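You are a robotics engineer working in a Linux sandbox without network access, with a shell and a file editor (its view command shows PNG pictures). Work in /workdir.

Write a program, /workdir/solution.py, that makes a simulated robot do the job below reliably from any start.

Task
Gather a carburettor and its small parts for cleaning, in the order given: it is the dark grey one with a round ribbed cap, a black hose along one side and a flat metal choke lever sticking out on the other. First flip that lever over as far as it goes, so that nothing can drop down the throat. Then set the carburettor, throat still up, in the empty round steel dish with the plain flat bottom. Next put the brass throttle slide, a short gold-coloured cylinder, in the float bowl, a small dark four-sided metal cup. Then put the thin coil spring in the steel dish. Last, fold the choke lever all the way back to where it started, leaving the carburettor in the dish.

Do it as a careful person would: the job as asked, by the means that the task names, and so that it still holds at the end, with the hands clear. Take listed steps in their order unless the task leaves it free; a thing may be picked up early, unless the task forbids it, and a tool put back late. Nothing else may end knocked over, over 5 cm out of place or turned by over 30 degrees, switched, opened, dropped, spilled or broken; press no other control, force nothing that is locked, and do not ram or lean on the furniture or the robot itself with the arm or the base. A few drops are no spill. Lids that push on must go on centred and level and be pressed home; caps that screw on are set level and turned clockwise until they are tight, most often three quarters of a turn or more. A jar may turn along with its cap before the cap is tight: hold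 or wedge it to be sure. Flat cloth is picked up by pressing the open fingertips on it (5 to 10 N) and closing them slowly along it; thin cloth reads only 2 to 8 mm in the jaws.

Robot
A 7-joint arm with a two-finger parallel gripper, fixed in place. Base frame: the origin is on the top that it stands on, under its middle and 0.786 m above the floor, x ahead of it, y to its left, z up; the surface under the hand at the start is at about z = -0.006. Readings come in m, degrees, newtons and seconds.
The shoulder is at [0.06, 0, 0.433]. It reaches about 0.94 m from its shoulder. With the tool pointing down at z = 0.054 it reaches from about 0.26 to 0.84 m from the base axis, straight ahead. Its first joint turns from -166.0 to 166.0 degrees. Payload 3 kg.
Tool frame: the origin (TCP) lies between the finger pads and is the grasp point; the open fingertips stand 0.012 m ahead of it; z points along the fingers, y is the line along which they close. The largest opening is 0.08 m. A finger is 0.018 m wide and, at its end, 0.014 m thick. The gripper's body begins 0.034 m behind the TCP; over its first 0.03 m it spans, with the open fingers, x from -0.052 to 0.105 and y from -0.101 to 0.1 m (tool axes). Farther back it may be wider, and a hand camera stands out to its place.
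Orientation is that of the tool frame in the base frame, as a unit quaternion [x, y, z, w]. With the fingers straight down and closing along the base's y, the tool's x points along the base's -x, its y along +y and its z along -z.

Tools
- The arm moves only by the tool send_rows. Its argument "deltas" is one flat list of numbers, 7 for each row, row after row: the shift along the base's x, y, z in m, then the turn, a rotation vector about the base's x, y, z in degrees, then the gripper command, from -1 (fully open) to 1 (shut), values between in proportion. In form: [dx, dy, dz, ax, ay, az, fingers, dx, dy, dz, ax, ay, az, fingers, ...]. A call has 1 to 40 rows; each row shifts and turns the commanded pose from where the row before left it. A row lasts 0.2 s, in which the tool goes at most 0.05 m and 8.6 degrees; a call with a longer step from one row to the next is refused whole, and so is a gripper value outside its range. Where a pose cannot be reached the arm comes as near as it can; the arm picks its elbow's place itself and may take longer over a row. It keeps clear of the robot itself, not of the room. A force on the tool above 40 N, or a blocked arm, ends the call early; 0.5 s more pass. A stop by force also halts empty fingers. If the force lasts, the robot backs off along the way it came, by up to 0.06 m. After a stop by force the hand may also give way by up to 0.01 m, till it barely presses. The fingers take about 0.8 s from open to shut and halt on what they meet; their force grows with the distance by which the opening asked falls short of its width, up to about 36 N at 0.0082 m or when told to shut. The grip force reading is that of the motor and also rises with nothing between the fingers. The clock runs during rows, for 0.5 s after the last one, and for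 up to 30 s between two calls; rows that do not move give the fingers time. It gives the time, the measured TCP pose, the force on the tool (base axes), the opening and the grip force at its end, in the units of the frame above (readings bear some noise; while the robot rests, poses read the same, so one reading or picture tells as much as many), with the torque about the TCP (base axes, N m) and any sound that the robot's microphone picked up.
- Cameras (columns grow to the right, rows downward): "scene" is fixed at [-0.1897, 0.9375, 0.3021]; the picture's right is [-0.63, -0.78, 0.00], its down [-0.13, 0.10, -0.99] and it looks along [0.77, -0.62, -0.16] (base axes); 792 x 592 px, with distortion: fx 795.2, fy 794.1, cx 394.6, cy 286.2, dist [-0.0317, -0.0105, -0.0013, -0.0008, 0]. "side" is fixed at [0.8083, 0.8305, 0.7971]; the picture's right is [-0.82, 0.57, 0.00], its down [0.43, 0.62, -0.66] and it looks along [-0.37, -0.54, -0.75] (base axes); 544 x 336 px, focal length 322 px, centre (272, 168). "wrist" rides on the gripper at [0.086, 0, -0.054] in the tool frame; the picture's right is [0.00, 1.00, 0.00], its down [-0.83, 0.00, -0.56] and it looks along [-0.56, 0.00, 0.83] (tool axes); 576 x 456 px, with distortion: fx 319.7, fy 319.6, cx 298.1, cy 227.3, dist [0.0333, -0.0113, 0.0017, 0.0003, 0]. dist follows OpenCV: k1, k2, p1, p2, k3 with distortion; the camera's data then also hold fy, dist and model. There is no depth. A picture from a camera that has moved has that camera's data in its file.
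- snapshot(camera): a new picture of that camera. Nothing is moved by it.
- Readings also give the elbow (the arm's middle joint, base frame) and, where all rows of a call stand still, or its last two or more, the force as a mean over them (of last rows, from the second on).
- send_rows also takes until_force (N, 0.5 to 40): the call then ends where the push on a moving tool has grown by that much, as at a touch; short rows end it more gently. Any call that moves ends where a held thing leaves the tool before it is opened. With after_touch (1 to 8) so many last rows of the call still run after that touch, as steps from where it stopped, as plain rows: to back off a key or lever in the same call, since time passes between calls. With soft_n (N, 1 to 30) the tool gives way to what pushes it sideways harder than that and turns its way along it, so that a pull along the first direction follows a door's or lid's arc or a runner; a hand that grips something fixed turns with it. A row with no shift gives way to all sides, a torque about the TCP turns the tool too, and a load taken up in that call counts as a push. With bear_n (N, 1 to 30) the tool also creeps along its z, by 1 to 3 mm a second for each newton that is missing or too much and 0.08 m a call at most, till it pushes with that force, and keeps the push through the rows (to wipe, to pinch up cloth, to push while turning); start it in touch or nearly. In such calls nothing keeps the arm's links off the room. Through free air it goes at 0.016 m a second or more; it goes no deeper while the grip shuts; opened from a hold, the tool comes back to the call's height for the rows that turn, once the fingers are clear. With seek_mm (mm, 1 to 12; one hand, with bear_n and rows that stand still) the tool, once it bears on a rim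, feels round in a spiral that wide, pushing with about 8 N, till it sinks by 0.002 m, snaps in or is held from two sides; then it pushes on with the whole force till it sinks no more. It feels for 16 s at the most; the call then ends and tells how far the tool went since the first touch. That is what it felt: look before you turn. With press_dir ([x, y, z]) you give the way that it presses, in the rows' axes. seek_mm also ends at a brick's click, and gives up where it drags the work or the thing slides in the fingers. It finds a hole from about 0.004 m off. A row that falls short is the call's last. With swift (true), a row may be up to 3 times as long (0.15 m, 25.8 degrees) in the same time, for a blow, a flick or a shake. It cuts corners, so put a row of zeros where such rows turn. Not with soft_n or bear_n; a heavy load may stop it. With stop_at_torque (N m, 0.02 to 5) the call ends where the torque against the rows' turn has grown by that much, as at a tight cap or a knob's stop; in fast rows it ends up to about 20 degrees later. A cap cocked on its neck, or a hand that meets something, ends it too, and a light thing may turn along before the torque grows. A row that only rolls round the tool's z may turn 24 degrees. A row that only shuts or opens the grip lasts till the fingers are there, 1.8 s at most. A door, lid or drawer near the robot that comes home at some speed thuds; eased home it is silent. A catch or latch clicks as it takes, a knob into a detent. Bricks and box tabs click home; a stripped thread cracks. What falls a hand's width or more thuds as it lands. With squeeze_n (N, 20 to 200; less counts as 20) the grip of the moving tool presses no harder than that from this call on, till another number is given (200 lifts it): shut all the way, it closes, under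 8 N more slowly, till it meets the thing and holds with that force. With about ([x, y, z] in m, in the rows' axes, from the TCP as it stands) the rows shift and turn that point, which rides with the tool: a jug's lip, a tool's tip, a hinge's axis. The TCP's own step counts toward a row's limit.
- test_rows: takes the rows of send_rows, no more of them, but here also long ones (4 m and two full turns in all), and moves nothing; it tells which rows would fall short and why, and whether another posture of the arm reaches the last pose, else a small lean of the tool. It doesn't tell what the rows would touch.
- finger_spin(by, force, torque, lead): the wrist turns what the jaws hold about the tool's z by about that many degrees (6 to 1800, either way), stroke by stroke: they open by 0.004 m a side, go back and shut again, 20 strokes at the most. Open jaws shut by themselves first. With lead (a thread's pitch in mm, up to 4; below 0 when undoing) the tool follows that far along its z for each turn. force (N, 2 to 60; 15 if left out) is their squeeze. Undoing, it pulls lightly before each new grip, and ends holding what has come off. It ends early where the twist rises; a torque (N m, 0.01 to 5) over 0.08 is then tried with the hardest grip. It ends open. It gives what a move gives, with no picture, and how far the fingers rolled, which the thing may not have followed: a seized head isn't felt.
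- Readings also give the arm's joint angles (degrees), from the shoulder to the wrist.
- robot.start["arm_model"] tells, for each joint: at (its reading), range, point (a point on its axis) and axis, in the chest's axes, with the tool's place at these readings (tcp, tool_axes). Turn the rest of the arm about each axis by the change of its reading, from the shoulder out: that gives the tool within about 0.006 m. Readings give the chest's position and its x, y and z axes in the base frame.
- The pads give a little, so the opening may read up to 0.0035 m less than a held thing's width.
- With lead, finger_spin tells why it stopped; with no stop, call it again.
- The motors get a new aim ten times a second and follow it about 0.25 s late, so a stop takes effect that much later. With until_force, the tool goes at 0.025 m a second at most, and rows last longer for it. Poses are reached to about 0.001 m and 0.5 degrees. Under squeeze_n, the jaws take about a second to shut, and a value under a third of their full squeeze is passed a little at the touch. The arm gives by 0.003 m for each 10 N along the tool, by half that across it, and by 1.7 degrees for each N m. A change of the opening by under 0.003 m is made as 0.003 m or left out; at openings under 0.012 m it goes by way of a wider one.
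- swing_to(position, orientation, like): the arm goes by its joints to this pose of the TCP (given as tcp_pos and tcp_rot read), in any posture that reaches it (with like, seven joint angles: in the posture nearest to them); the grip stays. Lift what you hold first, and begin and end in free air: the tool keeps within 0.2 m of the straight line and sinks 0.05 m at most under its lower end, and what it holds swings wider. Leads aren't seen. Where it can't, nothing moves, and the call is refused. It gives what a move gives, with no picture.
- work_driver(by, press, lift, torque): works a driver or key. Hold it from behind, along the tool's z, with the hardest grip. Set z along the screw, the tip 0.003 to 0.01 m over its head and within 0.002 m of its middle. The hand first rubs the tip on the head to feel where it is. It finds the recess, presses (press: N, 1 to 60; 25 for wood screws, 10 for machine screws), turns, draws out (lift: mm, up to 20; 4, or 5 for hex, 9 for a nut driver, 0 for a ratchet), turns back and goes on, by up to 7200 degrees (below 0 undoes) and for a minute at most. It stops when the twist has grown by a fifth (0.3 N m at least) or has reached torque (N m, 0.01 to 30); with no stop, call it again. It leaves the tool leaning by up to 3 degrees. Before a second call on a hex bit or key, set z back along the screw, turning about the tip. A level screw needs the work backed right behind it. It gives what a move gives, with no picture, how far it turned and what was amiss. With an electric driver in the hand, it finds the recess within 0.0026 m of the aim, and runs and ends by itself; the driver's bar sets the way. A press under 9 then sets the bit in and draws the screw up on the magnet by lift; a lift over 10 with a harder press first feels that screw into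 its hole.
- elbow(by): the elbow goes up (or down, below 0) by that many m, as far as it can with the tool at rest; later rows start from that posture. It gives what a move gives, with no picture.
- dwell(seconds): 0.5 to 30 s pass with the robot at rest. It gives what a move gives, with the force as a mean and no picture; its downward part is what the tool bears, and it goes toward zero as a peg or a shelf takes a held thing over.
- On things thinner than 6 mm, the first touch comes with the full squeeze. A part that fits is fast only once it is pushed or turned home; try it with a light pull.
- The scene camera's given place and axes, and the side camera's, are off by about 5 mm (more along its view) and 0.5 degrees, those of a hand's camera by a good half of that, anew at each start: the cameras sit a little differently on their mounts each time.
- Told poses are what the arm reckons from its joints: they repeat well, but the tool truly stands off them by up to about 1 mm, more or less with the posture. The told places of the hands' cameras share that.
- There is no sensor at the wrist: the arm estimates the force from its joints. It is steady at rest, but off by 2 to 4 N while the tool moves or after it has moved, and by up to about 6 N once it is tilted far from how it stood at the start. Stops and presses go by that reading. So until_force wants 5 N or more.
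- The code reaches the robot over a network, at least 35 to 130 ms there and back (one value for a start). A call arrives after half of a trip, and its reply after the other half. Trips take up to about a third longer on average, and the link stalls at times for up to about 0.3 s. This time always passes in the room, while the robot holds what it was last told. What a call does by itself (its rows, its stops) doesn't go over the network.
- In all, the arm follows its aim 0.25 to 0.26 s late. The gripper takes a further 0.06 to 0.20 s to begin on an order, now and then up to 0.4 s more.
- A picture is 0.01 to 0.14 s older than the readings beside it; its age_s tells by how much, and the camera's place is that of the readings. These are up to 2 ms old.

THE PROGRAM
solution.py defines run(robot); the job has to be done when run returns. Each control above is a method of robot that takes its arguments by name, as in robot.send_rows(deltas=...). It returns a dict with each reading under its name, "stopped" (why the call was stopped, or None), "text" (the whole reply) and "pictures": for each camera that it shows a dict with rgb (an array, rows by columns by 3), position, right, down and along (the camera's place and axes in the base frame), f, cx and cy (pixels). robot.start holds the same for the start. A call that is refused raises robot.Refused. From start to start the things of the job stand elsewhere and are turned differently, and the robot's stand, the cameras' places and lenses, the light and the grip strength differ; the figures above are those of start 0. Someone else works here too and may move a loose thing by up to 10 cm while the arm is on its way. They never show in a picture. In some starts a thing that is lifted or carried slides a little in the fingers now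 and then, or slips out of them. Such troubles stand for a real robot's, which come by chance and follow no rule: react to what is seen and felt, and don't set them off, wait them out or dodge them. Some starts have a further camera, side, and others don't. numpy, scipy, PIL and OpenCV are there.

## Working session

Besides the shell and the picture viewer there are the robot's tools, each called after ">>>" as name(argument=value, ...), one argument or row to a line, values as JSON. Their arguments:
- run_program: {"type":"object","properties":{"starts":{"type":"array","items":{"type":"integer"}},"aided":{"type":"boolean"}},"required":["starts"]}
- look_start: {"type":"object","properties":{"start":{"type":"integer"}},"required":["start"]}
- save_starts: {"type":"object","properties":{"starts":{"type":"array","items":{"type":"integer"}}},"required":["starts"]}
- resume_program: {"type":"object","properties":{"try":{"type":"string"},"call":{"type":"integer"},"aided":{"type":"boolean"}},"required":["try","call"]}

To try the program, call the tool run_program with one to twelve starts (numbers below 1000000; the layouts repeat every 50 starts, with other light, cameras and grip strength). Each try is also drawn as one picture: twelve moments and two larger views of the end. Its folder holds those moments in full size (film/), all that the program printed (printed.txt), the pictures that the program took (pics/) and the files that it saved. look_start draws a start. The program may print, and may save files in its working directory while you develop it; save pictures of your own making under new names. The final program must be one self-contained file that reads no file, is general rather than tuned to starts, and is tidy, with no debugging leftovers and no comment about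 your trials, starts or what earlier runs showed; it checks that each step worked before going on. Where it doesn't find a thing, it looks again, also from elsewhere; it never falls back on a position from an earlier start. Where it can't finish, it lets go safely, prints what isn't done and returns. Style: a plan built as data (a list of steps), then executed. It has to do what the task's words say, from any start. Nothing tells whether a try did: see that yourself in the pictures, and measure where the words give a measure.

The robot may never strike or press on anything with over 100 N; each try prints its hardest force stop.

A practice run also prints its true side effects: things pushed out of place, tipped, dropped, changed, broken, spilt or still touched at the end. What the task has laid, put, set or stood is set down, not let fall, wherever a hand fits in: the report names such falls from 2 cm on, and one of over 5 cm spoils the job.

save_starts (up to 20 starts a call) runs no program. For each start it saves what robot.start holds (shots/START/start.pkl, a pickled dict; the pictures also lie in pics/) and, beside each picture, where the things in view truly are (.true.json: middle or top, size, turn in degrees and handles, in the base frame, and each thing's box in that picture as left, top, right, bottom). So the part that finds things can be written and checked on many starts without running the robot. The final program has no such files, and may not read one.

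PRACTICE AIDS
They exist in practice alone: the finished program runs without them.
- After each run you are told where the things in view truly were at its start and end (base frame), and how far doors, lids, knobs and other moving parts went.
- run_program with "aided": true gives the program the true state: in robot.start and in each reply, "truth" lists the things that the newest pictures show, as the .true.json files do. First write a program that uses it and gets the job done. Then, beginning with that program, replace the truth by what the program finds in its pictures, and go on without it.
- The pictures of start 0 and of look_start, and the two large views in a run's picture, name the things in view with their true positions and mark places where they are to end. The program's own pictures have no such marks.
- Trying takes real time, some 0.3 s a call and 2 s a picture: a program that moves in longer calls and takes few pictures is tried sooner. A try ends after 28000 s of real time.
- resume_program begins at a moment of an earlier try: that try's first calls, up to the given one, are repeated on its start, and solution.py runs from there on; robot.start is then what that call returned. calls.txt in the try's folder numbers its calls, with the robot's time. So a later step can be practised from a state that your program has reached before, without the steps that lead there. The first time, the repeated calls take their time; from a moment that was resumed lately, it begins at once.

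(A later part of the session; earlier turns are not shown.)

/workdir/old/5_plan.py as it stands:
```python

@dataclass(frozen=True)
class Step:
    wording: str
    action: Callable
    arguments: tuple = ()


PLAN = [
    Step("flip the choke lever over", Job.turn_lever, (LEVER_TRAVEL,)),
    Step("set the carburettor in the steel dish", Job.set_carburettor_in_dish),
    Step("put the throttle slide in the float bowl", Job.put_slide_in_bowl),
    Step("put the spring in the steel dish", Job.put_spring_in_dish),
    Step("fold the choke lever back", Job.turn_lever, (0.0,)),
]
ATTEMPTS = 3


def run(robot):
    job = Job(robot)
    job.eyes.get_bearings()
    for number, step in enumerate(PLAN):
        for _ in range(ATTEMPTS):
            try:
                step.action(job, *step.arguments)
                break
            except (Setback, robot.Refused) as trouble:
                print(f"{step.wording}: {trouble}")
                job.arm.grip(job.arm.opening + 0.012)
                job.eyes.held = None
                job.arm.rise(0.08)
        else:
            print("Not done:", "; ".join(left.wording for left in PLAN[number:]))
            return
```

```bash
cd /workdir && cat src/3a_view.py src/3b_models.py
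```

```text
# ---------------------------------------------------------------- pictures

def blur(image, sigma):
    return cv2.GaussianBlur(image, (0, 0), sigma)


@dataclass(frozen=True)
class View:
    """A picture of the hand camera. `mount` shifts and turns the camera from its told place."""
    picture: dict
    tool: Pose
    opening: float
    clear: np.ndarray        # 1 where neither the fingers nor their load hide the scene
    mount: np.ndarray

    @property
    def told_axes(self):
        return np.array([self.picture[axis] for axis in ("right", "down", "along")])

    @property
    def axes(self):
        return Rotation.from_rotvec(self.mount[3:]).as_matrix() @ self.told_axes

    @property
    def at(self):
        return self.picture["position"] + self.mount[:3] @ self.told_axes

    @property
    def lens(self):
        fx, cx, cy = (self.picture[key] for key in ("f", "cx", "cy"))
        matrix = np.array([[fx, 0, cx], [0, self.picture.get("fy", fx), cy], [0, 0, 1]])
        return matrix, np.array(self.picture.get("dist", np.zeros(5)), float)

    def pixels(self, points):
        matrix, (k1, k2, p1, p2, k3) = self.lens
        seen = (points - self.at) @ self.axes.T
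        x, y = np.moveaxis(np.clip(seen[..., :2] / np.maximum(seen[..., 2:], 1e-6), -3, 3), -1, 0)
        r2 = np.minimum(x * x + y * y, 2.0)
        scale = 1 + r2 * (k1 + r2 * (k2 + r2 * k3)) + 2 * p1 * y + 2 * p2 * x
        return np.stack([x * scale + p2 * r2, y * scale + p1 * r2], -1) * matrix.diagonal()[:2] + matrix[:2, 2]

    def points(self, pixels, z):
        """Where the pixels' rays meet the level plane at height z."""
        flat = cv2.undistortPoints(np.reshape(pixels, (-1, 1, 2)), *self.lens)[:, 0]
        rays = np.column_stack([flat, np.ones(len(flat))]) @ self.axes
        return self.at + rays * (z - self.at[2]) / rays[:, 2:]

    def sample(self, points):
        """The colours at a grid of points, and which of the points can be seen."""
        pixels = self.pixels(points).astype(np.float32)
        colours = cv2.remap(self.picture["rgb"], pixels, None, cv2.INTER_LINEAR, borderMode=cv2.BORDER_REPLICATE)
        return colours.astype(np.float32), cv2.remap(self.clear, pixels, None, cv2.INTER_NEAREST)

    def plan(self, middle, cells, cell):
        """The level plane through `middle` as if seen from above: columns along x, rows along y."""
        x, y = np.meshgrid(*2 * [cell * np.arange(-cells, cells + 1)])
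        return self.sample(middle + np.dstack([x, y, 0 * x]))


def take_view(picture, tool, opening, mount, load=()):
    """A view with the fingers and their load (solids given by their corners, tool frame) blanked out."""
    view = View(picture, tool, opening, np.ones(picture["rgb"].shape[:2], np.uint8), mount)
    pad = box((-0.0115, 0.0115), opening / 2 + np.array([-0.002, 0.017]), (-0.006, 0.012))
    arm = np.vstack([pad[::2], pad[::2] + [0, 0.01, -0.03]])
    for solid in (pad, arm, pad * [1, -1, 1], arm * [1, -1, 1], *load):
        cv2.fillConvexPoly(view.clear, cv2.convexHull(view.pixels(tool.point(solid)).astype(np.int32)), 0)
    return view


def pad_corners(view):
    """The corners of the black finger pads, and the pixels at which the view shows them."""
    inner, outer, front, tip, heel = view.opening / 2 + 0.002, view.opening / 2 + 0.01, 0.0075, 0.011, -0.004
    corners = np.array([[front, inner, tip], [front, outer, tip], [front, outer, heel], [-front, outer - 0.0005, heel]])
    border = np.vstack([np.linspace(a, b, 12)[1:-1] for a, b in zip(corners, corners[1:])])
    outward = np.repeat([[0, 0, 1.4], [0, 1, 0], [0, 1, 0]], 10, axis=0)

    def both(points):
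        return view.tool.point(np.vstack([points, points * [1, -1, 1]]))

    shift = np.zeros(3)
    for step, reach in ((0.001, 0.001), (0.0002, 0.0003)):
        shifts = shift + step * box(*3 * [range(-12, 13)])
        on, off = (np.log(view.sample(both(border + side * reach * outward) + shifts[:, None])[0].mean(2) + 10)
                   for side in (-1, 1))
        shift = shifts[np.tanh(off - on).mean(1).argmax()]
    return both(corners), view.pixels(both(corners) + shift)


def shared_marks(first, second, middle):
    """Pixels of the two views that show the same marks of the bench round `middle`."""
    cells, cell, half, play = 190, 0.001, 16, 26
    (a, a_clear), (b, b_clear) = (view.plan(middle, cells, cell) for view in (first, second))
    a, b = (blur(grey, 1.2) - blur(grey, 6) for grey in (np.log(a.mean(2) + 10), np.log(b.mean(2) + 10)))
    pairs = []
    for row, column in product(range(half + play, 2 * cells - half - play, 20), repeat=2):
        patch, window = (np.s_[row - n:row + n + 1, column - n:column + n + 1] for n in (half, half + play))
        if not (a_clear[patch].all() and b_clear[patch].all()):
            continue
        likeness = cv2.matchTemplate(b[window], a[patch], cv2.TM_CCOEFF_NORMED)
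        _, best, _, where = cv2.minMaxLoc(cv2.resize(likeness, None, fx=5, fy=5, interpolation=cv2.INTER_CUBIC))
        if best > 0.7:
            mark = middle + cell * np.array([column - cells, row - cells, 0])
            shift = cell * np.append((np.array(where) - 2) / 5 - play, 0)
            pairs.append([first.pixels(mark), second.pixels(mark + shift)])
    return np.reshape(pairs, (-1, 2, 2))


def calibrate(views, middle):
    """The camera's mount and the bench's height that fit the finger pads and the bench's marks."""
    corners, corner_pixels = pad_corners(views[0])
    matches = [(a, b, shared_marks(a, b, middle)) for a, b in combinations(views, 2)]
    matches = [match for match in matches if len(match[2])]
    spread = np.array([0.003] * 3 + [0.005] * 3 + [0.005])

    def misfit(terms, tolerance):
        mount, bench = terms[:6] * spread[:6], middle[2] + terms[6] * spread[6]
        parts = [terms, 5 * np.ravel(replace(views[0], mount=mount).pixels(corners) - corner_pixels)]
        for a, b, pairs in matches:
            gaps = replace(b, mount=mount).pixels(replace(a, mount=mount).points(pairs[:, 0], bench)) - pairs[:, 1]
            parts.append(np.ravel(gaps / np.hypot(1, np.linalg.norm(gaps, axis=1, keepdims=True) / tolerance)))
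        return np.concatenate(parts)

    terms = np.zeros(7)
    for tolerance in (10, 1):
        terms = least_squares(misfit, terms, args=(tolerance,)).x
    return terms[:6] * spread[:6], middle[2] + terms[6] * spread[6]

# ---------------------------------------------------------------- how the things look

@dataclass(frozen=True)
class Mark:
    """Points of a thing at which a cue is expected, or, with a weight below 0, not expected."""
    cue: str
    weight: float
    spots: np.ndarray        # x + iy in the thing's own frame
    heights: np.ndarray
    normals: np.ndarray      # x + iy across an edge, or along a coil

    def factors(self, yaw):
        turned = (self.normals * np.exp(1j * np.radians(yaw))).conj() ** 2
        return self.weight / len(self.spots) * (turned if self.cue in ("edge", "coil") else abs(turned))


def outline(weight, height_mm, *lines_mm, cue="edge"):
    """A mark along level lines, each given by its corners."""
    spots, normals = [], []
    for line in lines_mm:
        for a, b in zip(line, line[1:]):
            count = int(np.ceil(abs(b - a) / 2))
            spots += [a + (b - a) * (step + 0.5) / count for step in range(count)]
            normals += [1j * (b - a) / abs(b - a)] * count
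    return Mark(cue, weight, np.array(spots) / 1000, np.full(len(spots), height_mm / 1000), np.array(normals))


def patch(cue, weight, height_mm, xs_mm, ys_mm, normal=1, radius_mm=0.0):
    """A mark on a grid, which arches over a cylinder along x if that has a radius."""
    x, y, _ = box(xs_mm, ys_mm, (0,)).T
    heights = height_mm + np.sqrt(np.maximum(0.0, radius_mm ** 2 - y ** 2))
    return Mark(cue, weight, (x + 1j * y) / 1000, heights / 1000, np.full(len(x), normal, complex))


def circle(radius, middle=0j):
    return middle + radius * np.exp(2j * np.pi * np.linspace(0, 1, int(radius) + 12))


def rounded(half_x, half_y, radius):
    quarter = complex(half_x - radius, half_y - radius) + radius * np.exp(0.5j * np.pi * np.linspace(0, 1, 6))
    half = np.append(quarter, -quarter.conj()[::-1])
    return np.concatenate([half, -half, half[:1]])


@dataclass(frozen=True, eq=False)
class Thing:
    name: str
    period: int              # the turn after which it looks the same; 0 if it is round
    width: float             # between the jaws
    bulk: tuple              # blocks in mm: middle x and y, half sizes, corner radius, bottom and top
    marks: tuple             # weighted so that a score of 1 or more means the thing is there

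    def solids(self, place):
        return [place.point(box((x - dx, x + dx), (y - dy, y + dy), (bottom, top)) / 1000)
                for x, y, dx, dy, _, bottom, top in self.bulk]

    def clearance(self, place, points):
        """The least distance from the thing of points that come down from above."""
        own, least = place.own(points) * 1000, np.inf
        for x, y, dx, dy, radius, _, top in self.bulk:
            beyond = abs(own[:, :2] - [x, y]) - [dx - radius, dy - radius]
            aside = np.linalg.norm(np.maximum(beyond, 0), axis=1) + np.minimum(beyond.max(1), 0) - radius
            least = min(least, np.maximum(aside, own[:, 2] - top).min())
        return least / 1000


RING = complex(*THROAT[:2]) * 1000
CARBURETTOR = Thing("carburettor", 360, THROAT_WIDTH, (
    (-37, 0, 18, 35, 5, 0, 56), (10, -2, 35, 32, 10, 10, 60), (53, 3.5, 13, 19, 5, 12, 52),
    (-18, 37, 37, 6, 5, 52, 66), (-7, 3.5, 17, 17, 17, 0, 72), (34, -38, 22, 19, 10, 54, 60),
), (
    outline(0.52, 71.5, circle(15.3, RING), circle(12.2, RING)),
    outline(0.11, 62, (-49 + 41j, -20 + 40.5j)),
    outline(0.15, 58.5, (-49 + 35.7j, -20 + 37.2j, -5 + 36.3j)),
    outline(0.27, 56.5, (36.6 + 19.5j, 42 + 8j, 43.8 - 2j, 36.8 - 26j), (38.5 - 4j, 33.2 - 25j)),
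    outline(0.14, 59.5, (27.8 + 10j, 30.5 - 2j), (11 + 23.4j, 29 + 17.7j)),
    outline(0.33, 54.5, (-27 - 26j, -27.2 + 24j), (-37 - 32.8j, -21 - 32j), (-8 + 27.2j, 12 + 26.8j)),
    outline(0.21, 50, (-33 - 26j, -33 + 24j), (-49.7 - 22j, -49.7 + 24j)),
    patch("edge", 0.25, 30, (51, 54, 57), range(-12, 20, 2), 1j, 18),
))
LEVER = outline(1.0, 58.7, (10 + 4.2j, 40 + 2j), (10 - 4.3j, 40 - 2j))
DISH = Thing("steel dish", 0, 0.0, ((0, 0, 76, 76, 76, 0, 42),), (
    outline(2.0, 42, circle(74.5), circle(70.5)),
    outline(0.65, 14, circle(62.5)),
    outline(-0.4, 42, circle(81)),
))
BOWL = Thing("float bowl", 180, 0.0, ((0, 0, 34, 32, 14, 0, 24),), (
    outline(1.0, 24, rounded(23.3, 20.5, 9)),
    outline(0.55, 24, rounded(28, 25.3, 13)),
    outline(0.85, 24, circle(2, 30.3 + 14.3j), circle(2, -30.3 - 14.3j)),
    outline(0.2, 24, rounded(19, 16, 6), cue="dark"),
    outline(-0.9, 20, rounded(42, 40, 20), cue="busy"),
))
SLIDE = Thing("throttle slide", 180, SLIDE_WIDTH, ((0, 0, 20, 10, 2, -1, 18),), (
    patch("edge", 1.17, 8.5, range(-15, 16, 3), range(-8, 9), 1j, 8.5),
    patch("edge", -0.4, 8.5, (-30, -26, -22, -19, 19, 22, 26, 30), range(-8, 9, 2), 1j, 8.5),
    patch("edge", 0.28, 8.5, (-18.3, 18.3), range(-5, 6), 1, 8.5),
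    patch("brass", 0.31, 8.5, range(-15, 16, 3), range(-6, 7, 2), 1, 8.5),
    patch("gleam", 0.23, 8.5, range(-16, 17, 2), range(-4, 5, 2), 1, 8.5),
    outline(-0.34, 8.5, rounded(22, 11, 4), cue="gleam"),
    outline(-0.95, 4, rounded(33, 21, 15), cue="busy"),
))
SPRING = Thing("spring", 180, SPRING_WIDTH, ((0, 0, 31, 6, 2, 0, 11),), (
    patch("coil", 5.2, 5, range(-26, 27, 2), (-4, -2, 0, 2, 4)),
    patch("coil", -0.75, 5, range(-26, 27, 2), (-12, -9, 9, 12)),
    patch("edge", 0.35, 5, range(-29, 30), (-3, -1, 1, 3)),
    patch("busy", 1.5, 5, range(-29, 30), (-4, -2, 0, 2, 4)),
    patch("busy", -1.95, 5, range(-28, 29, 2), (-10, -8, 8, 10)),
    patch("busy", -0.35, 5, (-37, -35, -33, 33, 35, 37), (-4, -2, 0, 2, 4)),
))


@dataclass(frozen=True)
class Sighting:
    place: Place
    score: float


def ramp(value, low, high):
    return np.clip((value - low) / (high - low), 0, 1)


def coil_cue(light, cell):
    """How purely the brightness ripples at the spring's pitch, with the ripple's doubled direction."""
    mm = cv2.resize(light, None, fx=cell / 0.001, fy=cell / 0.001, interpolation=cv2.INTER_AREA)
    detail = mm - blur(mm, 1.5)
    spectrum = fft2(detail / np.sqrt(blur(detail ** 2, 2.0) + 0.01 ** 2), [next_fast_len(n) for n in mm.shape])
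    waves = (fftfreq(spectrum.shape[1]) + 1j * fftfreq(spectrum.shape[0])[:, None]).astype(np.complex64)
    cue = np.zeros(mm.shape, np.complex64)
    for direction in np.exp(1j * np.radians(range(0, 180, 15))).astype(np.complex64):
        off = waves / direction - 0.001 / SPRING_PITCH
        band = np.exp(-2 * np.pi ** 2 * np.minimum((8 * off.real) ** 2 + (1.3 * off.imag) ** 2, 1))
        strength = 2 * abs(ifft2(spectrum * band)[:mm.shape[0], :mm.shape[1]]) ** 2
        cue = np.where(strength > abs(cue), strength * direction ** 2, cue)
    return cv2.resize(np.dstack([cue.real, cue.imag]), light.shape[::-1])


class Overhead:
    """A view redrawn as if the camera had looked straight down, and the cues in it."""

    def __init__(self, view, bench, least_seen=0.7):
        self.least_seen = least_seen
        self.foot, self.eye, self.bench = complex(*view.at[:2]), view.at[2], bench
        self.cell = max(0.0004, (self.eye - bench) / 280)
        self.cells = int(1.8 * (self.eye - bench) / self.cell)
        colours, clear = view.plan(np.append(view.at[:2], bench), self.cells, self.cell)
        column, row, columns, rows = cv2.boundingRect(clear)
        self.corner = self.foot + self.cell * complex(column - self.cells, row - self.cells)
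        colours, clear = (layer[row:row + rows, column:column + columns] for layer in (colours, clear))
        clear = cv2.erode(clear, np.ones((5, 5), np.uint8)).astype(np.float32)
        light = blur(np.log(colours + 12), 0.6)
        dx, dy = cv2.Scharr(light, -1, 1, 0, scale=1 / 32), cv2.Scharr(light, -1, 0, 1, scale=1 / 32)
        xx, xy, yy = (blur(cv2.transform(a * b, np.full((1, 3), 1 / 3)), 0.6) for a, b in ((dx, dx), (dx, dy), (dy, dy)))
        red, green, blue = cv2.split(blur(light, 1.0))
        energy = xx + yy + 0.035 ** 2
        cues = {"edge": np.dstack([xx - yy, 2 * xy]) / energy[..., None],
                "busy": (xx + yy) / energy,
                "dark": ramp(red - np.median(red[::4, ::4][clear[::4, ::4] > 0]), -0.2, -0.7),
                "brass": ramp(green - blue, 0.15, 0.3) * ramp((red - green) / np.maximum(green - blue, 0.01), 1.0, 0.5),
                "gleam": np.tanh((green - blur(green, 0.008 / self.cell)) / 0.25),
                "clear": clear}
        self.cues = {name: (cue.T * clear.T).T for name, cue in cues.items()}
        self.light, self.pooled = light.mean(2), {}

    def read(self, cue, spots, heights, spread):
        """A cue, smoothed over `spread`, at a grid of points given as x + iy and z."""
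        if cue == "coil" and cue not in self.cues:
            self.cues[cue] = coil_cue(self.light, self.cell) * self.cues["clear"][..., None]
        if (cue, spread) not in self.pooled:
            self.pooled[cue, spread] = blur(self.cues[cue], spread / self.cell)
        on_bench = self.foot + (spots - self.foot) * (self.eye - self.bench) / (self.eye - heights)
        cells = ((on_bench - self.corner) / self.cell).astype(np.complex64)
        values = cv2.remap(self.pooled[cue, spread], cells.real.copy(), cells.imag.copy(), cv2.INTER_LINEAR)
        return values.view(np.complex64)[..., 0] if values.ndim == 3 else values

    def parts(self, marks, middles, yaws, z, spread):
        for mark in marks:
            spots = middles[:, None] + mark.spots * np.exp(1j * np.radians(yaws))[:, None]
            values = self.read(mark.cue, spots, z + mark.heights, spread)
            seen = self.read("clear", spots, z + mark.heights, spread).mean(1)
            doubt = 0.5 * min(0.0, mark.weight) * (1 - seen)
            yield (values * mark.factors(yaws[:, None])).real.sum(1) / np.maximum(seen, self.least_seen) + doubt

    def refine(self, thing, place):
        """The best fit of the thing near a place."""
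        pose = np.array([*place.at[:2], place.yaw])
        steps = box(range(-2, 3), range(-2, 3), range(-2, 3) if thing.period else (0,))
        for step in (0.0012, 0.0006, 0.0003, 0.00015):
            x, y, yaw = (pose + steps * [step, step, 2200 * step]).T
            scores = sum(self.parts(thing.marks, x + 1j * y, yaw, place.at[2], 0.0006))
            best = scores.argmax()
            pose = np.array([x[best], y[best], yaw[best]])
        return Sighting(Place(np.append(pose[:2], place.at[2]), pose[2]), scores[best])

    def lever_angle(self, carburettor):
        angles = np.arange(-8, LEVER_TRAVEL + 8, 0.5)
        pivots = np.full(len(angles), complex(*carburettor.point(PIVOT)[:2]))
        scores = sum(self.parts([LEVER], pivots, carburettor.yaw + LEVER_HEADING + angles, carburettor.at[2], 0.0006))
        return angles[scores.argmax()]

    def search(self, thing, around, radius, count=4):
        """The best fits of the thing standing as high as `around` and within `radius` of it."""
        cell = 0.0025
        size = next_fast_len(int(2 * (radius + 0.085) / cell))
        x, y = np.meshgrid(*2 * [cell * (np.arange(size) - size // 2)])
        grid = complex(*around[:2]) + x + 1j * y
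        spectra = [fft2(self.read(mark.cue, grid, around[2] + mark.heights.mean(), 0.0013)) for mark in thing.marks]
        yaws, scores = range(0, thing.period or 1, 9), []
        for yaw in yaws:
            total = 0
            for mark, spectrum in zip(thing.marks, spectra):
                offsets = np.round(-mark.spots * np.exp(1j * np.radians(yaw)) / cell)
                kernel = np.zeros((size, size), np.complex64)
                np.add.at(kernel, (offsets.imag.astype(int), offsets.real.astype(int)), mark.factors(yaw))
                total = total + spectrum * fft2(kernel)
            scores.append(ifft2(total).real)
        best, turn = np.max(scores, 0) - (np.hypot(x, y) > radius), np.argmax(scores, 0)
        sightings = []
        for _ in range(count):
            peak = np.unravel_index(best.argmax(), best.shape)
            best[abs(grid - grid[peak]) < 0.012] = -1
            at = np.array([grid[peak].real, grid[peak].imag, around[2]])
            sightings.append(self.refine(thing, Place(at, yaws[turn[peak]])))
        return sorted(sightings, key=lambda sighting: -sighting.score)
```

```bash
cd /workdir && cat src/3c_eyes.py
```

```text
# ---------------------------------------------------------------- finding the things

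HAND_BULK = box((-0.06, 0.1), (-0.1, 0.1), (-0.05, -0.28))


class Eyes:
    """Finds the things with the hand camera and remembers where they were last seen."""

    def __init__(self, robot, arm):
        self.robot, self.arm = robot, arm
        self.mount, self.bench = np.zeros(6), BENCH_GUESS
        self.middle = arm.pose.at    # of the work: under the hand, until the carburettor is found
        self.places = {}
        self.load = []               # the solids of what the jaws hold, in the tool frame
        self.overhead = None         # of the latest view
        self.wide_views = []
        self.viewpoints = iter(())   # what is left of the current round over the bench

    def look(self):
        picture = self.robot.snapshot(camera="wrist")["pictures"]["wrist"]
        view = take_view(picture, self.arm.pose, self.arm.opening, self.mount, self.load)
        self.overhead = Overhead(view, self.bench, least_seen=0.35 if self.load else 0.7)
        return view

    def get_bearings(self):
        """Finds the carburettor, and from views round it the camera's mount and the bench's height."""
        self.arm.grip(MAX_OPENING)
        self.mount, _ = calibrate([self.look()], up(self.bench))
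        self.middle = np.append(self.find(CARBURETTOR).at[:2], self.bench)
        bearing = self.arm.bearing(self.middle)
        views = [self.look() for twist, pitch, distance in ((0, 0, 0.26), (90, 25, 0.3), (175, 0, 0.28))
                 if self.face(self.middle, distance, bearing + twist, pitch)]
        self.mount, self.bench = calibrate(views or [self.look()], self.middle)
        self.wide_views = [replace(view, mount=self.mount) for view in self.wide_views + views]
        self.viewpoints = iter(())

    def has_room(self, pose):
        farthest = max(apart(corner, self.middle) for corner in pose.point(HAND_BULK))
        return farthest < WORK_RADIUS and abs(self.arm.bearing(pose.at)) < WORK_BEARING

    def go_to_look(self, options):
        """Takes the open hand to the best of some viewpoints; tells whether there was one."""
        best = self.arm.choose(option for option in options if self.has_room(option.way[0]))
        if best:
            self.arm.width = MAX_OPENING
            self.arm.travel(best.way[0])
        return best is not None

    def face(self, target, distance, yaw, pitch=22):
        """Aims the camera at a point, from as near to the given view as the arm can."""
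        def option(turn, tilt, farther):
            pose = Pose(np.zeros(3), yaw + turn, pitch + tilt)
            pose = pose.putting(CAMERA_AT + (distance + farther) * CAMERA_ALONG, target)
            pose = pose.moved(up(max(0.0, TRAVEL_HEIGHT - 0.02 - pose.at[2])))
            return Option(abs(turn) / 120 + abs(tilt) / 15 + farther / 0.05, [pose])

        views = product(range(-160, 181, 20), (0, -11, 11, -22, 22), (0, 0.04, 0.08, 0.15))
        return self.go_to_look(option(*view) for view in views)

    def spot(self, thing, around, radius, level=0.0, enough=1.0):
        """Whether the latest view shows the thing near a point; if so, its place is noted."""
        best = self.overhead.search(thing, np.append(around[:2], self.bench + level), radius)[0]
        if thing is CARBURETTOR and self.spot(DISH, best.place.at, 0.03):
            best = self.overhead.search(thing, best.place.at + up(DISH_FLOOR), 0.03)[0]
        if best.score >= enough:
            self.places[thing] = best.place
        return best.score >= enough

    def confirm(self, thing):
        """Where the thing is now, by a look from where the hand stands."""
        self.look()
        if not self.spot(thing, self.places[thing].at, 0.13):
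            raise Setback(f"the {thing.name} is no longer seen where it was")
        return self.places[thing]

    def inspect(self, thing, lead, sides=1):
        """Whether a close look, from one of so many sides, shows the thing near a point."""
        distance = 0.27 if thing in (CARBURETTOR, DISH) else 0.21
        for side in range(sides):
            target, yaw = np.append(lead[:2], self.bench), self.arm.pose.yaw + 100 * (side > 0)
            for _ in range(3):
                if not self.face(target, distance, yaw):
                    return False
                self.look()
                if not self.spot(thing, target, 0.13):
                    break
                if apart(self.places[thing].at, target) < 0.04:
                    return True
                target = np.append(self.places[thing].at[:2], self.bench)
        return False

    def round_of_views(self, stagger):
        """Poses that look round from where the hand is, or down on the bench about the carburettor."""
        arm, middle, extent = self.arm, self.middle, 0.46
        if CARBURETTOR not in self.places:
            extent = 0.2
            for twist in (0, -90, 90, 180):
                yield arm.eased(Pose(np.append(middle[:2], 0.33), arm.bearing(middle) + twist))
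        poses = []
        for (radius, pitch), step in product(((0.34, 25), (0.52, 20), (0.68, 5)), range(-2, 3)):
            bearing = arm.bearing(middle) + np.degrees((step + stagger) * 0.33 / radius)
            poses.append(Pose(arm.shoulder * [1, 1, 0] + radius * heading(bearing) + up(0.2), bearing, pitch))
        poses = [pose for pose in poses if apart(pose.at, middle) < extent]
        while poses:
            poses.sort(key=lambda pose: apart(pose.at, middle) + 2 * apart(pose.at, arm.pose.at))
            yield poses.pop(0)

    def leads(self, thing):
        """Points where the thing may be, by earlier views and then by new ones; faint hints come last."""
        hints = []

        def hints_over(score, views=()):
            for view in views:
                middle = view.points(view.lens[0][:2, 2], self.bench)[0]
                fits = Overhead(view, self.bench).search(thing, middle, 1.2 * (view.at[2] - self.bench))
                hints.extend(fit for fit in fits if apart(fit.place.at, self.middle) < WORK_RADIUS)
            hints.sort(key=lambda hint: -hint.score)
            return [hint.place.at for hint in hints if hint.score > score][:10]

        yield from hints_over(1.0, self.wide_views)
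        for faint, stagger in ((1.0, 0.0), (0.85, 0.5), (0.6, None)):
            for pose in self.viewpoints:
                if self.go_to_look([Option(0, [pose])]):
                    self.wide_views = self.wide_views[-24:] + [self.look()]
                    yield from hints_over(1.0, self.wide_views[-1:])
            yield from hints_over(faint)
            if stagger is not None:
                self.viewpoints = self.round_of_views(stagger)

    def find(self, thing):
        """Where the thing is now, by a close look; the hand goes looking for it if need be."""
        if thing in self.places and self.inspect(thing, self.places[thing].at, sides=2):
            return self.places[thing]
        tried = []
        for lead in self.leads(thing):
            if all(apart(lead, other) > 0.04 for other in tried):
                tried.append(lead)
                if self.inspect(thing, lead, sides=2):
                    return self.places[thing]
        raise Setback(f"the {thing.name} is nowhere to be seen")
```

```bash
cd /workdir && cat src/4_job.py src/5_plan.py
```

```text
# ---------------------------------------------------------------- grips

HAND_UNDERSIDE = np.vstack([box((-0.022, 0.022), np.linspace(-0.101, 0.101, 11), (-0.034,)),
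                            box((-0.052, 0.045, 0.075, 0.105), (-0.016, 0.016), (-0.04,))])


def finger_tips(opening):
    outside = opening / 2 + FINGER_THICKNESS
    return box((-PAD_HALF_WIDTH, PAD_HALF_WIDTH), (-outside, outside), (TIP,))


def lowest(pose, points):
    return pose.point(points)[:, 2].min()


def lever_grip(carburettor, angle, side):
    direction = carburettor.yaw + LEVER_HEADING + angle
    return Pose(carburettor.point(PIVOT) + LEVER_GRIP_RADIUS * heading(direction) + up(0.006), direction + side)


def lever_swing(carburettor, angle, goal, side):
    """Poses that swing the pinched lever past its goal, so that it surely meets its stop."""
    beyond = goal + (18 if goal else -14)
    return [lever_grip(carburettor, on_the_way, side) for on_the_way in np.linspace(angle, beyond, 17)]


def throat_grip(carburettor, side, pitch):
    pose = Pose(np.zeros(3), carburettor.yaw + side, pitch).putting(up(0.005), carburettor.point(THROAT))
    return pose.moved(up(carburettor.point(THROAT)[2] - TIP - lowest(pose, finger_tips(0))))


def rod_grip(place, width, offset, bite, turn, pitch, roll):
    """A grip on a lying cylinder, `offset` from its middle, the pads reaching `bite` below its axis.

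    `turn` is the tool's yaw against the cylinder's; the jaws straighten what is askew.
    """
    skew = np.radians(abs(wrap(2 * turn)) / 2)
    opening = width / np.cos(skew) + 2 * PAD_HALF_WIDTH * np.tan(skew) + 0.013
    pose = Pose(np.zeros(3), place.yaw + turn, pitch, roll)
    tip_low = lowest(pose, finger_tips(opening))
    room = width / 2 + tip_low - lowest(pose, box((-PAD_HALF_WIDTH, PAD_HALF_WIDTH), (0,), (TIP,)))
    gap = max(0.0005, room - bite)
    pad = np.array([-0.008 * np.sin(np.radians(pitch)), 0.0, 0.0])
    pad[2] = (tip_low - gap + width / 2 - pose.point(pad)[2]) / pose.point(up(1))[2]
    pose = pose.putting(pad, place.point([np.sign(np.cos(np.radians(turn))) * offset, 0, width / 2]))
    cost = np.degrees(skew) / 15 + pitch / 30 + abs(roll) / 5 if room >= 0.003 else np.inf
    return Option(cost, [pose.moved(up(HOVER)), pose], opening)


def slide_offset(pitch):
    """A pitched hand takes the slide off its middle, so that the slide can dip into the bowl."""
    return 0.009 if pitch >= 20 else 0.0


def rod_in_jaws(pose, place, width):
    """Where a lying cylinder comes to be once the jaws have shut on it at this pose."""
    along = Place(pose.at, pose.yaw).own(place.at)[0]
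    aside = (pose.at[2] - place.at[2] - width / 2) * np.tan(np.radians(pose.roll))
    return Place(np.append(Place(pose.at, pose.yaw).point([along, aside, 0])[:2], place.at[2]), pose.yaw)


def play_in_bowl(turn):
    """How far the slide, lying at this angle in the bowl, can be off the middle along and across it."""
    along, across, _ = np.abs(heading(turn))
    return (BOWL_INSIDE - SLIDE_LENGTH * np.array([along, across]) - SLIDE_WIDTH * np.array([across, along])) / 2


def slide_releases(bowl, middle, pitch):
    """Ways to hold the slide (its middle in the tool frame) in the bowl, the fingertips just over the rim."""
    for turn, tilt in product(range(0, 360, 10), (0, -10, 10, -20, 20)):
        if pitch + tilt >= 0:
            pose = Pose(np.zeros(3), bowl.yaw + turn, pitch + tilt).putting(middle, bowl.at)
            pose = pose.moved(up(bowl.at[2] + BOWL_RIM + 0.001 - lowest(pose, finger_tips(SLIDE_WIDTH))))
            cost = abs(tilt) / 20 + max(0.0, 0.005 - play_in_bowl(turn).min()) / 0.002
            yield Option(cost, [pose.putting(up(0.065), pose.at), pose], SLIDE_WIDTH + 0.006)


def spring_release(dish, carburettor_yaw, middle, pitch):
    """The pose that stands the spring's free end on the dish's floor, on the lever's side."""
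    tilt = 34.0
    pose = Pose(np.zeros(3), carburettor_yaw - 3, pitch - tilt, 5.0)
    rise = SPRING_LENGTH / 2 * np.sin(np.radians(tilt)) + SPRING_WIDTH / 2 * np.cos(np.radians(tilt))
    return pose.putting(middle, Place(dish.at, carburettor_yaw).point([-0.004, -0.05, DISH_FLOOR + rise]))


# ---------------------------------------------------------------- the steps

@dataclass(frozen=True)
class Hold:
    thing: Thing
    taken_at: Pose
    taken_from: Place

    @property
    def middle(self):
        """Of a held cylinder, in the tool frame."""
        return self.taken_at.own(self.taken_from.at + up(self.thing.width / 2))


class Job:
    def __init__(self, robot):
        self.arm = Arm(robot)
        self.eyes = Eyes(robot, self.arm)
        self.hold = None
        self.spring_let_go = False

    def uncrowded(self, option, spared):
        """The option with a cost for bringing the hand near the bench or near other things."""
        pose = option.way[-1]
        points = pose.point(np.vstack([HAND_UNDERSIDE, finger_tips(option.opening)]))
        others = [thing.clearance(place, points) for thing, place in self.eyes.places.items() if thing not in spared]
        clearance = min([lowest(pose, HAND_UNDERSIDE) - self.eyes.bench - 0.008, *others])
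        return replace(option, cost=option.cost + max(0.0, 0.005 - clearance) / 0.002 if clearance > -0.008 else np.inf)

    def approach(self, thing, options, height=TRAVEL_HEIGHT):
        """Goes to the first pose of the best of options(place), and looks if the thing is still there.

        Gives that option with its way set right by what was seen.
        """
        for _ in range(3):
            expected = self.eyes.places[thing]
            option = self.arm.choose(options(expected), height)
            if not option:
                raise Setback(f"the arm can't get at the {thing.name}")
            if not self.hold:
                self.arm.width = option.opening
            self.arm.travel(option.way[0], height)
            self.check_hold()
            seen = self.eyes.confirm(thing)
            turn = wrap((seen.yaw - expected.yaw) * 360 / thing.period) * thing.period / 360 if thing.period else 0.0
            if apart(seen.at, expected.at) < 0.01 and abs(turn) < 8:
                now = Place(seen.at, expected.yaw + turn)
                way = [replace(pose, at=now.point(expected.own(pose.at)), yaw=pose.yaw + turn) for pose in option.way]
                return replace(option, way=way)
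        raise Setback(f"the {thing.name} keeps moving")

    def lower(self, pose, early=0.002, late=0.0, step=0.004):
        """Feels the way down to a pose, or `late` below it; tells whether it came within `early` of it."""
        for _ in range(2):
            self.arm.feel(pose.moved(up(-late)), step=step)
            self.check_hold()
            if self.arm.pose.at[2] < pose.at[2] + early:
                return True
        return False

    def check_hold(self):
        if self.hold and abs(self.arm.opening - self.hold.thing.width) > 0.0045:
            raise Setback(f"the {self.hold.thing.name} is not rightly in the jaws")

    def take(self, thing, place):
        self.arm.grip(0)
        self.hold = Hold(thing, self.arm.pose, place)
        self.eyes.load = [self.arm.pose.own(solid) for solid in thing.solids(place)]
        self.check_hold()

    def release(self, gap):
        """Opens the jaws by so much, and notes where what they held is to be looked for."""
        self.arm.grip(min(MAX_OPENING, self.arm.opening + gap))
        if self.hold:
            self.eyes.places[self.hold.thing] = Place(np.append(self.arm.pose.at[:2], self.eyes.bench), 0.0)
        self.hold, self.eyes.load = None, []

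    def withdraw(self):
        """Sets down what is still held, if possible where it came from, and lifts the hand clear."""
        arm = self.arm
        if self.hold:
            arm.grip(0)
        if self.hold and arm.opening > 0.003:
            back = self.hold.taken_at
            try:
                if apart(arm.pose.at, back.at) > 0.005:
                    arm.travel(back.moved(up(0.03)))
                arm.feel(back)
            except (Setback, arm.robot.Refused):
                arm.feel(arm.pose.moved(up(back.at[2] - arm.pose.at[2])))
        if arm.width == 0:
            self.release(0.012)
        arm.rise(max(0.01, TRAVEL_HEIGHT - arm.pose.at[2]), step=0.02)

    def get_bearings(self):
        self.eyes.get_bearings()

    def sees_carburettor(self):
        return self.eyes.find(CARBURETTOR) is not None

    def turn_lever(self, goal):
        """Pinches the lever and swings it about its pivot: a push would turn the whole carburettor."""
        arm, eyes = self.arm, self.eyes
        angle = np.clip(self.lever_angle(), 0, LEVER_TRAVEL)

        def options(carburettor):
            for side in (0, 180):
                swing = lever_swing(carburettor, angle, goal, side)
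                yield Option(0, [swing[0].moved(up(HOVER + 0.02)), *swing], 0.024)

        _, grip, *swing = self.approach(CARBURETTOR, options).way
        arm.move(grip.moved(up(0.028)))
        if not self.lower(grip, early=0.003):
            raise Setback("something is in the way at the choke lever")
        arm.grip(0)
        if abs(arm.opening - 0.0065) > 0.004:
            raise Setback("the choke lever is not in the jaws")
        arm.move(*swing)
        self.release(0.016)
        arm.rise(HOVER)

    def lever_angle(self):
        carburettor = self.eyes.find(CARBURETTOR)
        return self.eyes.overhead.lever_angle(carburettor)

    def flip_lever(self):
        self.turn_lever(LEVER_TRAVEL)

    def lever_is_flipped(self):
        return self.lever_angle() > LEVER_TRAVEL - 3

    def fold_lever(self):
        self.turn_lever(0.0)

    def lever_is_folded(self):
        return self.lever_angle() < 3 and self.carburettor_is_in_dish()

    def dish_settings(self, dish, grip, carburettor):
        """Ways to set the gripped carburettor in the dish, turned so that the later steps are in reach."""
        arm = self.arm
        for turn in range(-180, 180, 15):
            yaw = carburettor.yaw + turn
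            centred = Place(dish.at + up(DISH_FLOOR), yaw)
            seated = Place(centred.point(-DISH_MIDDLE), yaw)
            over, down = (replace(grip, at=place.point(carburettor.own(grip.at)), yaw=grip.yaw + turn)
                          for place in (centred, seated))
            later = min(arm.strain(*lever_swing(seated, LEVER_TRAVEL, 0.0, side)[::8]) for side in (0, 180))
            later += arm.strain(spring_release(dish, yaw, np.array([0.015, 0.0, 0.021]), 32))
            yield Option(abs(turn) / 180 + min(later, 10), [over.moved(up(DISH_RIM)), over.moved(up(0.008)), down])

    def set_carburettor_in_dish(self):
        arm, eyes = self.arm, self.eyes
        dish = eyes.find(DISH)
        eyes.find(CARBURETTOR)

        def options(carburettor):
            for side, pitch in product((90, -90), (0, 12, 24)):
                pose = throat_grip(carburettor, side, pitch)
                onward = min(way.cost + arm.strain(*way.way) for way in self.dish_settings(dish, pose, carburettor))
                yield Option(pitch / 8 + onward, [pose.moved(up(HOVER)), pose], THROAT_WIDTH + 0.014)

        _, grip = self.approach(CARBURETTOR, options).way
        arm.move(grip.moved(up(0.018)))
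        if not self.lower(grip, early=0.005, late=0.004, step=0.002):
            raise Setback("something is in the way at the carburettor's throat")
        self.take(CARBURETTOR, eyes.places[CARBURETTOR])
        height = arm.pose.at[2] + eyes.bench - self.hold.taken_from.at[2] + DISH_FLOOR + DISH_RIM
        arm.rise(height - arm.pose.at[2], step=0.015)
        _, over, down = self.approach(
            DISH, lambda place: self.dish_settings(place, self.hold.taken_at, self.hold.taken_from), height).way
        if not self.lower(over, early=0.005):
            raise Setback("something is in the way at the dish")
        arm.feel(replace(down, at=np.append(down.at[:2], arm.pose.at[2])))
        self.lower(down, late=DISH_FLOOR + 0.005, step=0.002)
        self.release(0.014)
        arm.rise(HOVER)

    def carburettor_is_in_dish(self):
        eyes = self.eyes
        carburettor = eyes.find(CARBURETTOR)
        return carburettor.at[2] > eyes.bench + DISH_FLOOR / 2 and apart(carburettor.at, eyes.places[DISH].at) < 0.022

    def pick_rod(self, thing, options):
        """Takes a lying cylinder, having felt for the bench beside it, and lifts it."""
        arm, eyes = self.arm, self.eyes
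        option = self.approach(thing, options)
        grip, tips = option.way[-1], finger_tips(option.opening)
        gap = lowest(grip, tips) - eyes.bench
        arm.move(grip.moved(up(thing.width + 0.006 - gap)), step=0.025)
        if not self.lower(grip.moved(up(-gap)), early=0.005, late=0.006, step=0.0013):
            raise Setback(f"something is in the way at the {thing.name}")
        felt = up(lowest(arm.pose, tips) - eyes.bench)
        arm.move(grip.moved(felt))
        place = eyes.places[thing]
        self.take(thing, rod_in_jaws(arm.pose, replace(place, at=place.at + felt), thing.width))
        arm.rise(0.03, step=0.015)
        self.check_hold()

    def put_slide_in_bowl(self):
        arm, eyes = self.arm, self.eyes
        eyes.find(BOWL)
        eyes.find(SLIDE)

        def releases(bowl, hold):
            ways = slide_releases(bowl, hold.middle, round(hold.taken_at.pitch, -1))
            return [self.uncrowded(way, spared=(SLIDE, BOWL)) for way in ways]

        def grips(slide):
            for pitch in (0, 10, 20, 30):
                ways = [rod_grip(slide, SLIDE_WIDTH, slide_offset(pitch), 0.0055 if pitch else 0.004, end + skew, pitch, roll)
                        for end, skew, roll in product((0, 180), (0, -15, 15, -30, 30), (0, -5, 5, -10, 10))]
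                onward = min(way.cost + arm.strain(*way.way)
                             for way in releases(eyes.places[BOWL], Hold(SLIDE, ways[0].way[-1], slide)))
                yield from (self.uncrowded(replace(way, cost=way.cost + onward), spared=(SLIDE,)) for way in ways)

        self.pick_rod(SLIDE, grips)
        _, release = self.approach(BOWL, lambda bowl: releases(bowl, self.hold), height=0.11).way
        arm.move(release.moved(up(0.014)), step=0.02)
        if not self.lower(release, early=0.005):
            raise Setback("something is in the way at the float bowl")
        self.release(0.007)
        arm.rise(HOVER)

    def slide_is_in_bowl(self):
        eyes = self.eyes
        bowl = eyes.find(BOWL)
        if not eyes.spot(SLIDE, bowl.at, 0.02, level=BOWL_FLOOR, enough=0.8):
            return False
        slide = eyes.places[SLIDE]
        return bool(np.all(abs(bowl.own(slide.at)[:2]) < play_in_bowl(slide.yaw - bowl.yaw) + 0.005))

    def put_spring_in_dish(self):
        arm, eyes = self.arm, self.eyes
        self.spring_let_go = False
        eyes.find(SPRING)

        def grips(spring):
            for end, skew, pitch, roll in product((0, 180), range(-40, 41, 10), (32, 40), (0, -4, 4)):
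                way = rod_grip(spring, SPRING_WIDTH, SPRING_LENGTH / 2 - 0.007, 0.005, end + skew, pitch, roll)
                yield self.uncrowded(way, spared=(SPRING,))

        def releases(dish):
            for turn in (0, -8, 8):
                pose = spring_release(dish, eyes.places[CARBURETTOR].yaw + turn, self.hold.middle, self.hold.taken_at.pitch)
                yield Option(abs(turn), [pose.moved(up(HOVER)), pose])

        self.pick_rod(SPRING, grips)
        _, release = self.approach(DISH, releases).way
        arm.move(release.moved(up(0.06)))
        if not self.lower(release, early=0.012):
            raise Setback("something is in the way in the dish")
        self.release(0.006)
        self.spring_let_go = True
        arm.rise(HOVER, step=0.02)

    def spring_is_in_dish(self):
        """Whether the spring is seen in the dish, or was let go in it and has rolled under the carburettor."""
        eyes = self.eyes
        for turn in (90, 20, 160):
            dish, yaw = eyes.places[DISH], eyes.places[CARBURETTOR].yaw
            if eyes.face(Place(dish.at, yaw).point([0, -0.045, 0]), 0.23, yaw + turn):
                eyes.confirm(DISH)
                if eyes.spot(SPRING, eyes.places[DISH].at, 0.06, level=DISH_FLOOR, enough=0.8):
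                    return True
        if eyes.inspect(SPRING, eyes.places[DISH].at, sides=3):
            return apart(eyes.places[SPRING].at, eyes.places[DISH].at) < 0.065
        return self.spring_let_go

# ---------------------------------------------------------------- the plan

@dataclass(frozen=True)
class Step:
    wording: str
    act: Callable
    is_done: Callable


PLAN = [
    Step("find the carburettor", Job.get_bearings, Job.sees_carburettor),
    Step("flip the choke lever over", Job.flip_lever, Job.lever_is_flipped),
    Step("set the carburettor in the steel dish", Job.set_carburettor_in_dish, Job.carburettor_is_in_dish),
    Step("put the throttle slide in the float bowl", Job.put_slide_in_bowl, Job.slide_is_in_bowl),
    Step("put the spring in the steel dish", Job.put_spring_in_dish, Job.spring_is_in_dish),
    Step("fold the choke lever back", Job.fold_lever, Job.lever_is_folded),
]
ATTEMPTS = 5


def carry_out(job, step):
    """Tries a step until it is seen to be done; tells whether it came to that."""
    def attempt(action):
        try:
            return action(job)
        except (Setback, job.arm.robot.Refused) as trouble:
            print(f"{step.wording}: {trouble}")
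            with suppress(Setback, job.arm.robot.Refused):
                job.withdraw()
            return False

    for _ in range(ATTEMPTS):
        attempt(step.act)
        if attempt(step.is_done):
            return True
    return False


def run(robot):
    job = Job(robot)
    for number, step in enumerate(PLAN):
        if not carry_out(job, step):
            print("Not done:", "; ".join(left.wording for left in PLAN[number:]))
            return
    print("All steps are done.")
```

```bash
cd /workdir && ls runs/017 runs/017/* | head -80; cat dev/fault.py dev/spy.py dev/ed.py
```

```text
# dev only: the program's own hand lets go on the way, and its beliefs are falsified
RNG=[]; DONE=set()
def rng():
    if not RNG: RNG.append(np.random.default_rng(int(abs(JOB[0].arm.robot.start['tcp_pos'][0])*1e4)+SEED))
    return RNG[0]
_approach=Job.approach
def approach(s,thing,options,*a,**k):
    key=('move',thing.name,sys._getframe(1).f_code.co_name)
    if 'move' in FAULTS and key not in DONE:
        DONE.add(key); p=s.eyes.places[thing]; d=rng().uniform(0.04,0.1)*heading(rng().uniform(0,360)); t=rng().uniform(-25,25)
        s.eyes.places[thing]=Place(p.at+d,p.yaw+t); log('FAULT belief',thing.name,np.round(d,3),round(t))
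    return _approach(s,thing,options,*a,**k)
Job.approach=approach
_travel=Arm.travel
def travel(s,pose,height=TRAVEL_HEIGHT):
    h=JOB[0].hold
    if h and h.thing.name.split()[-1] in FAULTS and ('drop',h.thing.name) not in DONE:
        DONE.add(('drop',h.thing.name)); rows=s.rows(s.route(pose,height),0.0315,5.6); k=int(rng().uniform(0,1)*len(rows)); log('FAULT drop',h.thing.name,k,len(rows))
        tail=(rows[k:k+3]+3*[[0]*7])[:3]
        s.send(rows[:k]+[r[:6]+[1-2*(h.thing.width+0.008)/0.08] for r in tail]); raise Setback('injected drop')
    return _travel(s,pose,height)
Arm.travel=travel
import pickle, sys, time
LOG=open('log.txt','w')
def log(*a): print(*a,file=LOG,flush=True)
TRUTH={}
NAME={CARBURETTOR:'lever-choke carburettor',DISH:'steel parts dish',SLIDE:'brass throttle slide',BOWL:'large float bowl',SPRING:'throttle spring'}
JOB=[]; LAST={}
def note(r):
    for t in r.get('truth') or []:
        TRUTH[t['name']]=t; o=LAST.setdefault(t['name'],t); h=JOB and JOB[0].hold
        if h and NAME[h.thing]==t['name'] and 'tcp_pos' in r:
            m=JOB[0].arm.pose.own(np.array(t['centre']))-h.taken_at.own(h.taken_from.at+up(0.036 if h.thing is CARBURETTOR else h.thing.width/2))
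            log('        in hand',np.round(m*1e3,1),t.get('tilt'),'SLID' if np.abs(m).max()>0.004 else ''); LAST[t['name']]=t
        elif t['name'] in NAME.values() and (np.abs(np.subtract(o['centre'],t['centre'])).max()>0.0025 or abs(o['yaw']-t['yaw'])>2):
            log('        ~',t['name'],t['centre'],t.get('yaw'),t.get('tilt'),'by',np.round(1e3*np.subtract(t['centre'],o['centre'])),t['yaw']-o['yaw'],'MOVED' if apart(t['centre'],o['centre'])>0.025 else ''); LAST[t['name']]=t
_init=Job.__init__
def init(s,robot): _init(s,robot); JOB.append(s); note(robot.start)
Job.__init__=init
_send=Arm.send
def send(self,rows,**o):
    s=_send(self,rows,**o); r=self.reading; p=self.pose
    log(f"t{r['t']} n{len(rows)} {'feel' if o else ''} {r['tcp_pos']} ypr {p.yaw:.0f} {p.pitch:.0f} {p.roll:.0f} F{r['force']} o{r['opening']} {(r['stopped'] or '')[:90]}", [l[:150] for l in r['text'].split('\n') if 'reach' in l or 'sound' in l or 'heard' in l] or '')
    note(r); return s
Arm.send=send
_reaches=Arm.reaches
def reaches(self,*p):
    ok=_reaches(self,*p)
    if not ok: log('   unreachable',np.round(p[-1].at,3),round(self.twist(p[-1])),p[-1].pitch,round(self.spare_reach(p[-1]),4),self.robot.test_rows(deltas=np.ravel(self.rows(p,0.15,45)).tolist())['text'][:130])
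    return ok
Arm.reaches=reaches
class Tap:
    n=0
    def __init__(s,robot): s.robot=robot
    def snapshot(s,camera):
        r=s.robot.snapshot(camera=camera); note(r); pic=dict(r['pictures']['wrist']); j=JOB[0]
        f=sys._getframe(2); tag=f.f_code.co_name
        if tag=='<listcomp>': tag='calib'
        if tag=='get_bearings' and 'middle' in f.f_locals: tag='calib'
        if tag=='leads': tag='survey'
        elif 'thing' in f.f_locals: tag+='_'+f.f_locals['thing'].name.split()[-1]
        pic['png']=cv2.imencode('.png',pic.pop('rgb'))[1]
        pickle.dump(dict(pic=pic,T=dict(TRUTH),reading={k:j.arm.reading[k] for k in('tcp_pos','tcp_rot','opening')},held=j.hold and NAME[j.hold.thing],load=j.eyes.load,tag=tag,mount=j.eyes.mount,bench=j.eyes.bench,hold=j.hold and (j.hold.taken_at.at,j.hold.taken_at.yaw,j.hold.taken_at.pitch,j.hold.taken_at.roll,j.hold.taken_from.at,j.hold.taken_from.yaw)),open(f's{s.n:03d}_{tag}.pkl','wb')); log('  pic',s.n,tag); s.n+=1
        return r
_einit=Eyes.__init__
def einit(s,robot,arm): _einit(s,Tap(robot),arm)
Eyes.__init__=einit
_search=Overhead.search
def search(s,thing,around,radius,count=4):
    r=_search(s,thing,around,radius,count); t=TRUTH.get(NAME[thing]); b=r[0]
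    if radius<0.2 or b.score>0.9: log(f"    see {thing.name} z{1e3*(around[2]-s.bench):.0f} {b.score:.2f} {np.round(b.place.at[:2],4)} {b.place.yaw:.1f}",f"err {1e3*apart(b.place.at,t['centre']):.1f}" if t else '')
    return r
Overhead.search=search
_la=Overhead.lever_angle
def la(s,c): a=_la(s,c); log('    lever',a,TRUTH.get('choke lever',{}).get('now')); return a
Overhead.lever_angle=la
_co=carry_out
def carry_out(job,step):
    log('STEP',step.wording,'bench',round(job.eyes.bench,4),np.round(job.eyes.mount*1e3,1)); return _co(job,step)
_print=print
def print(*a,**k):
    _print(*a,**k)
    if not k: _print('PRINT',*a,file=LOG,flush=True)
def edit(f,*pairs):
    p=f'/workdir/src/{f}.py'; s=open(p).read()
    for a,b in zip(pairs[::2],pairs[1::2]):
        assert s.count(a)==1,(f,s.count(a),a); s=s.replace(a,b)
    open(p,'w').write(s)ls: cannot access 'runs/017': No such file or directory
ls: cannot access 'runs/017/*': No such file or directory
```

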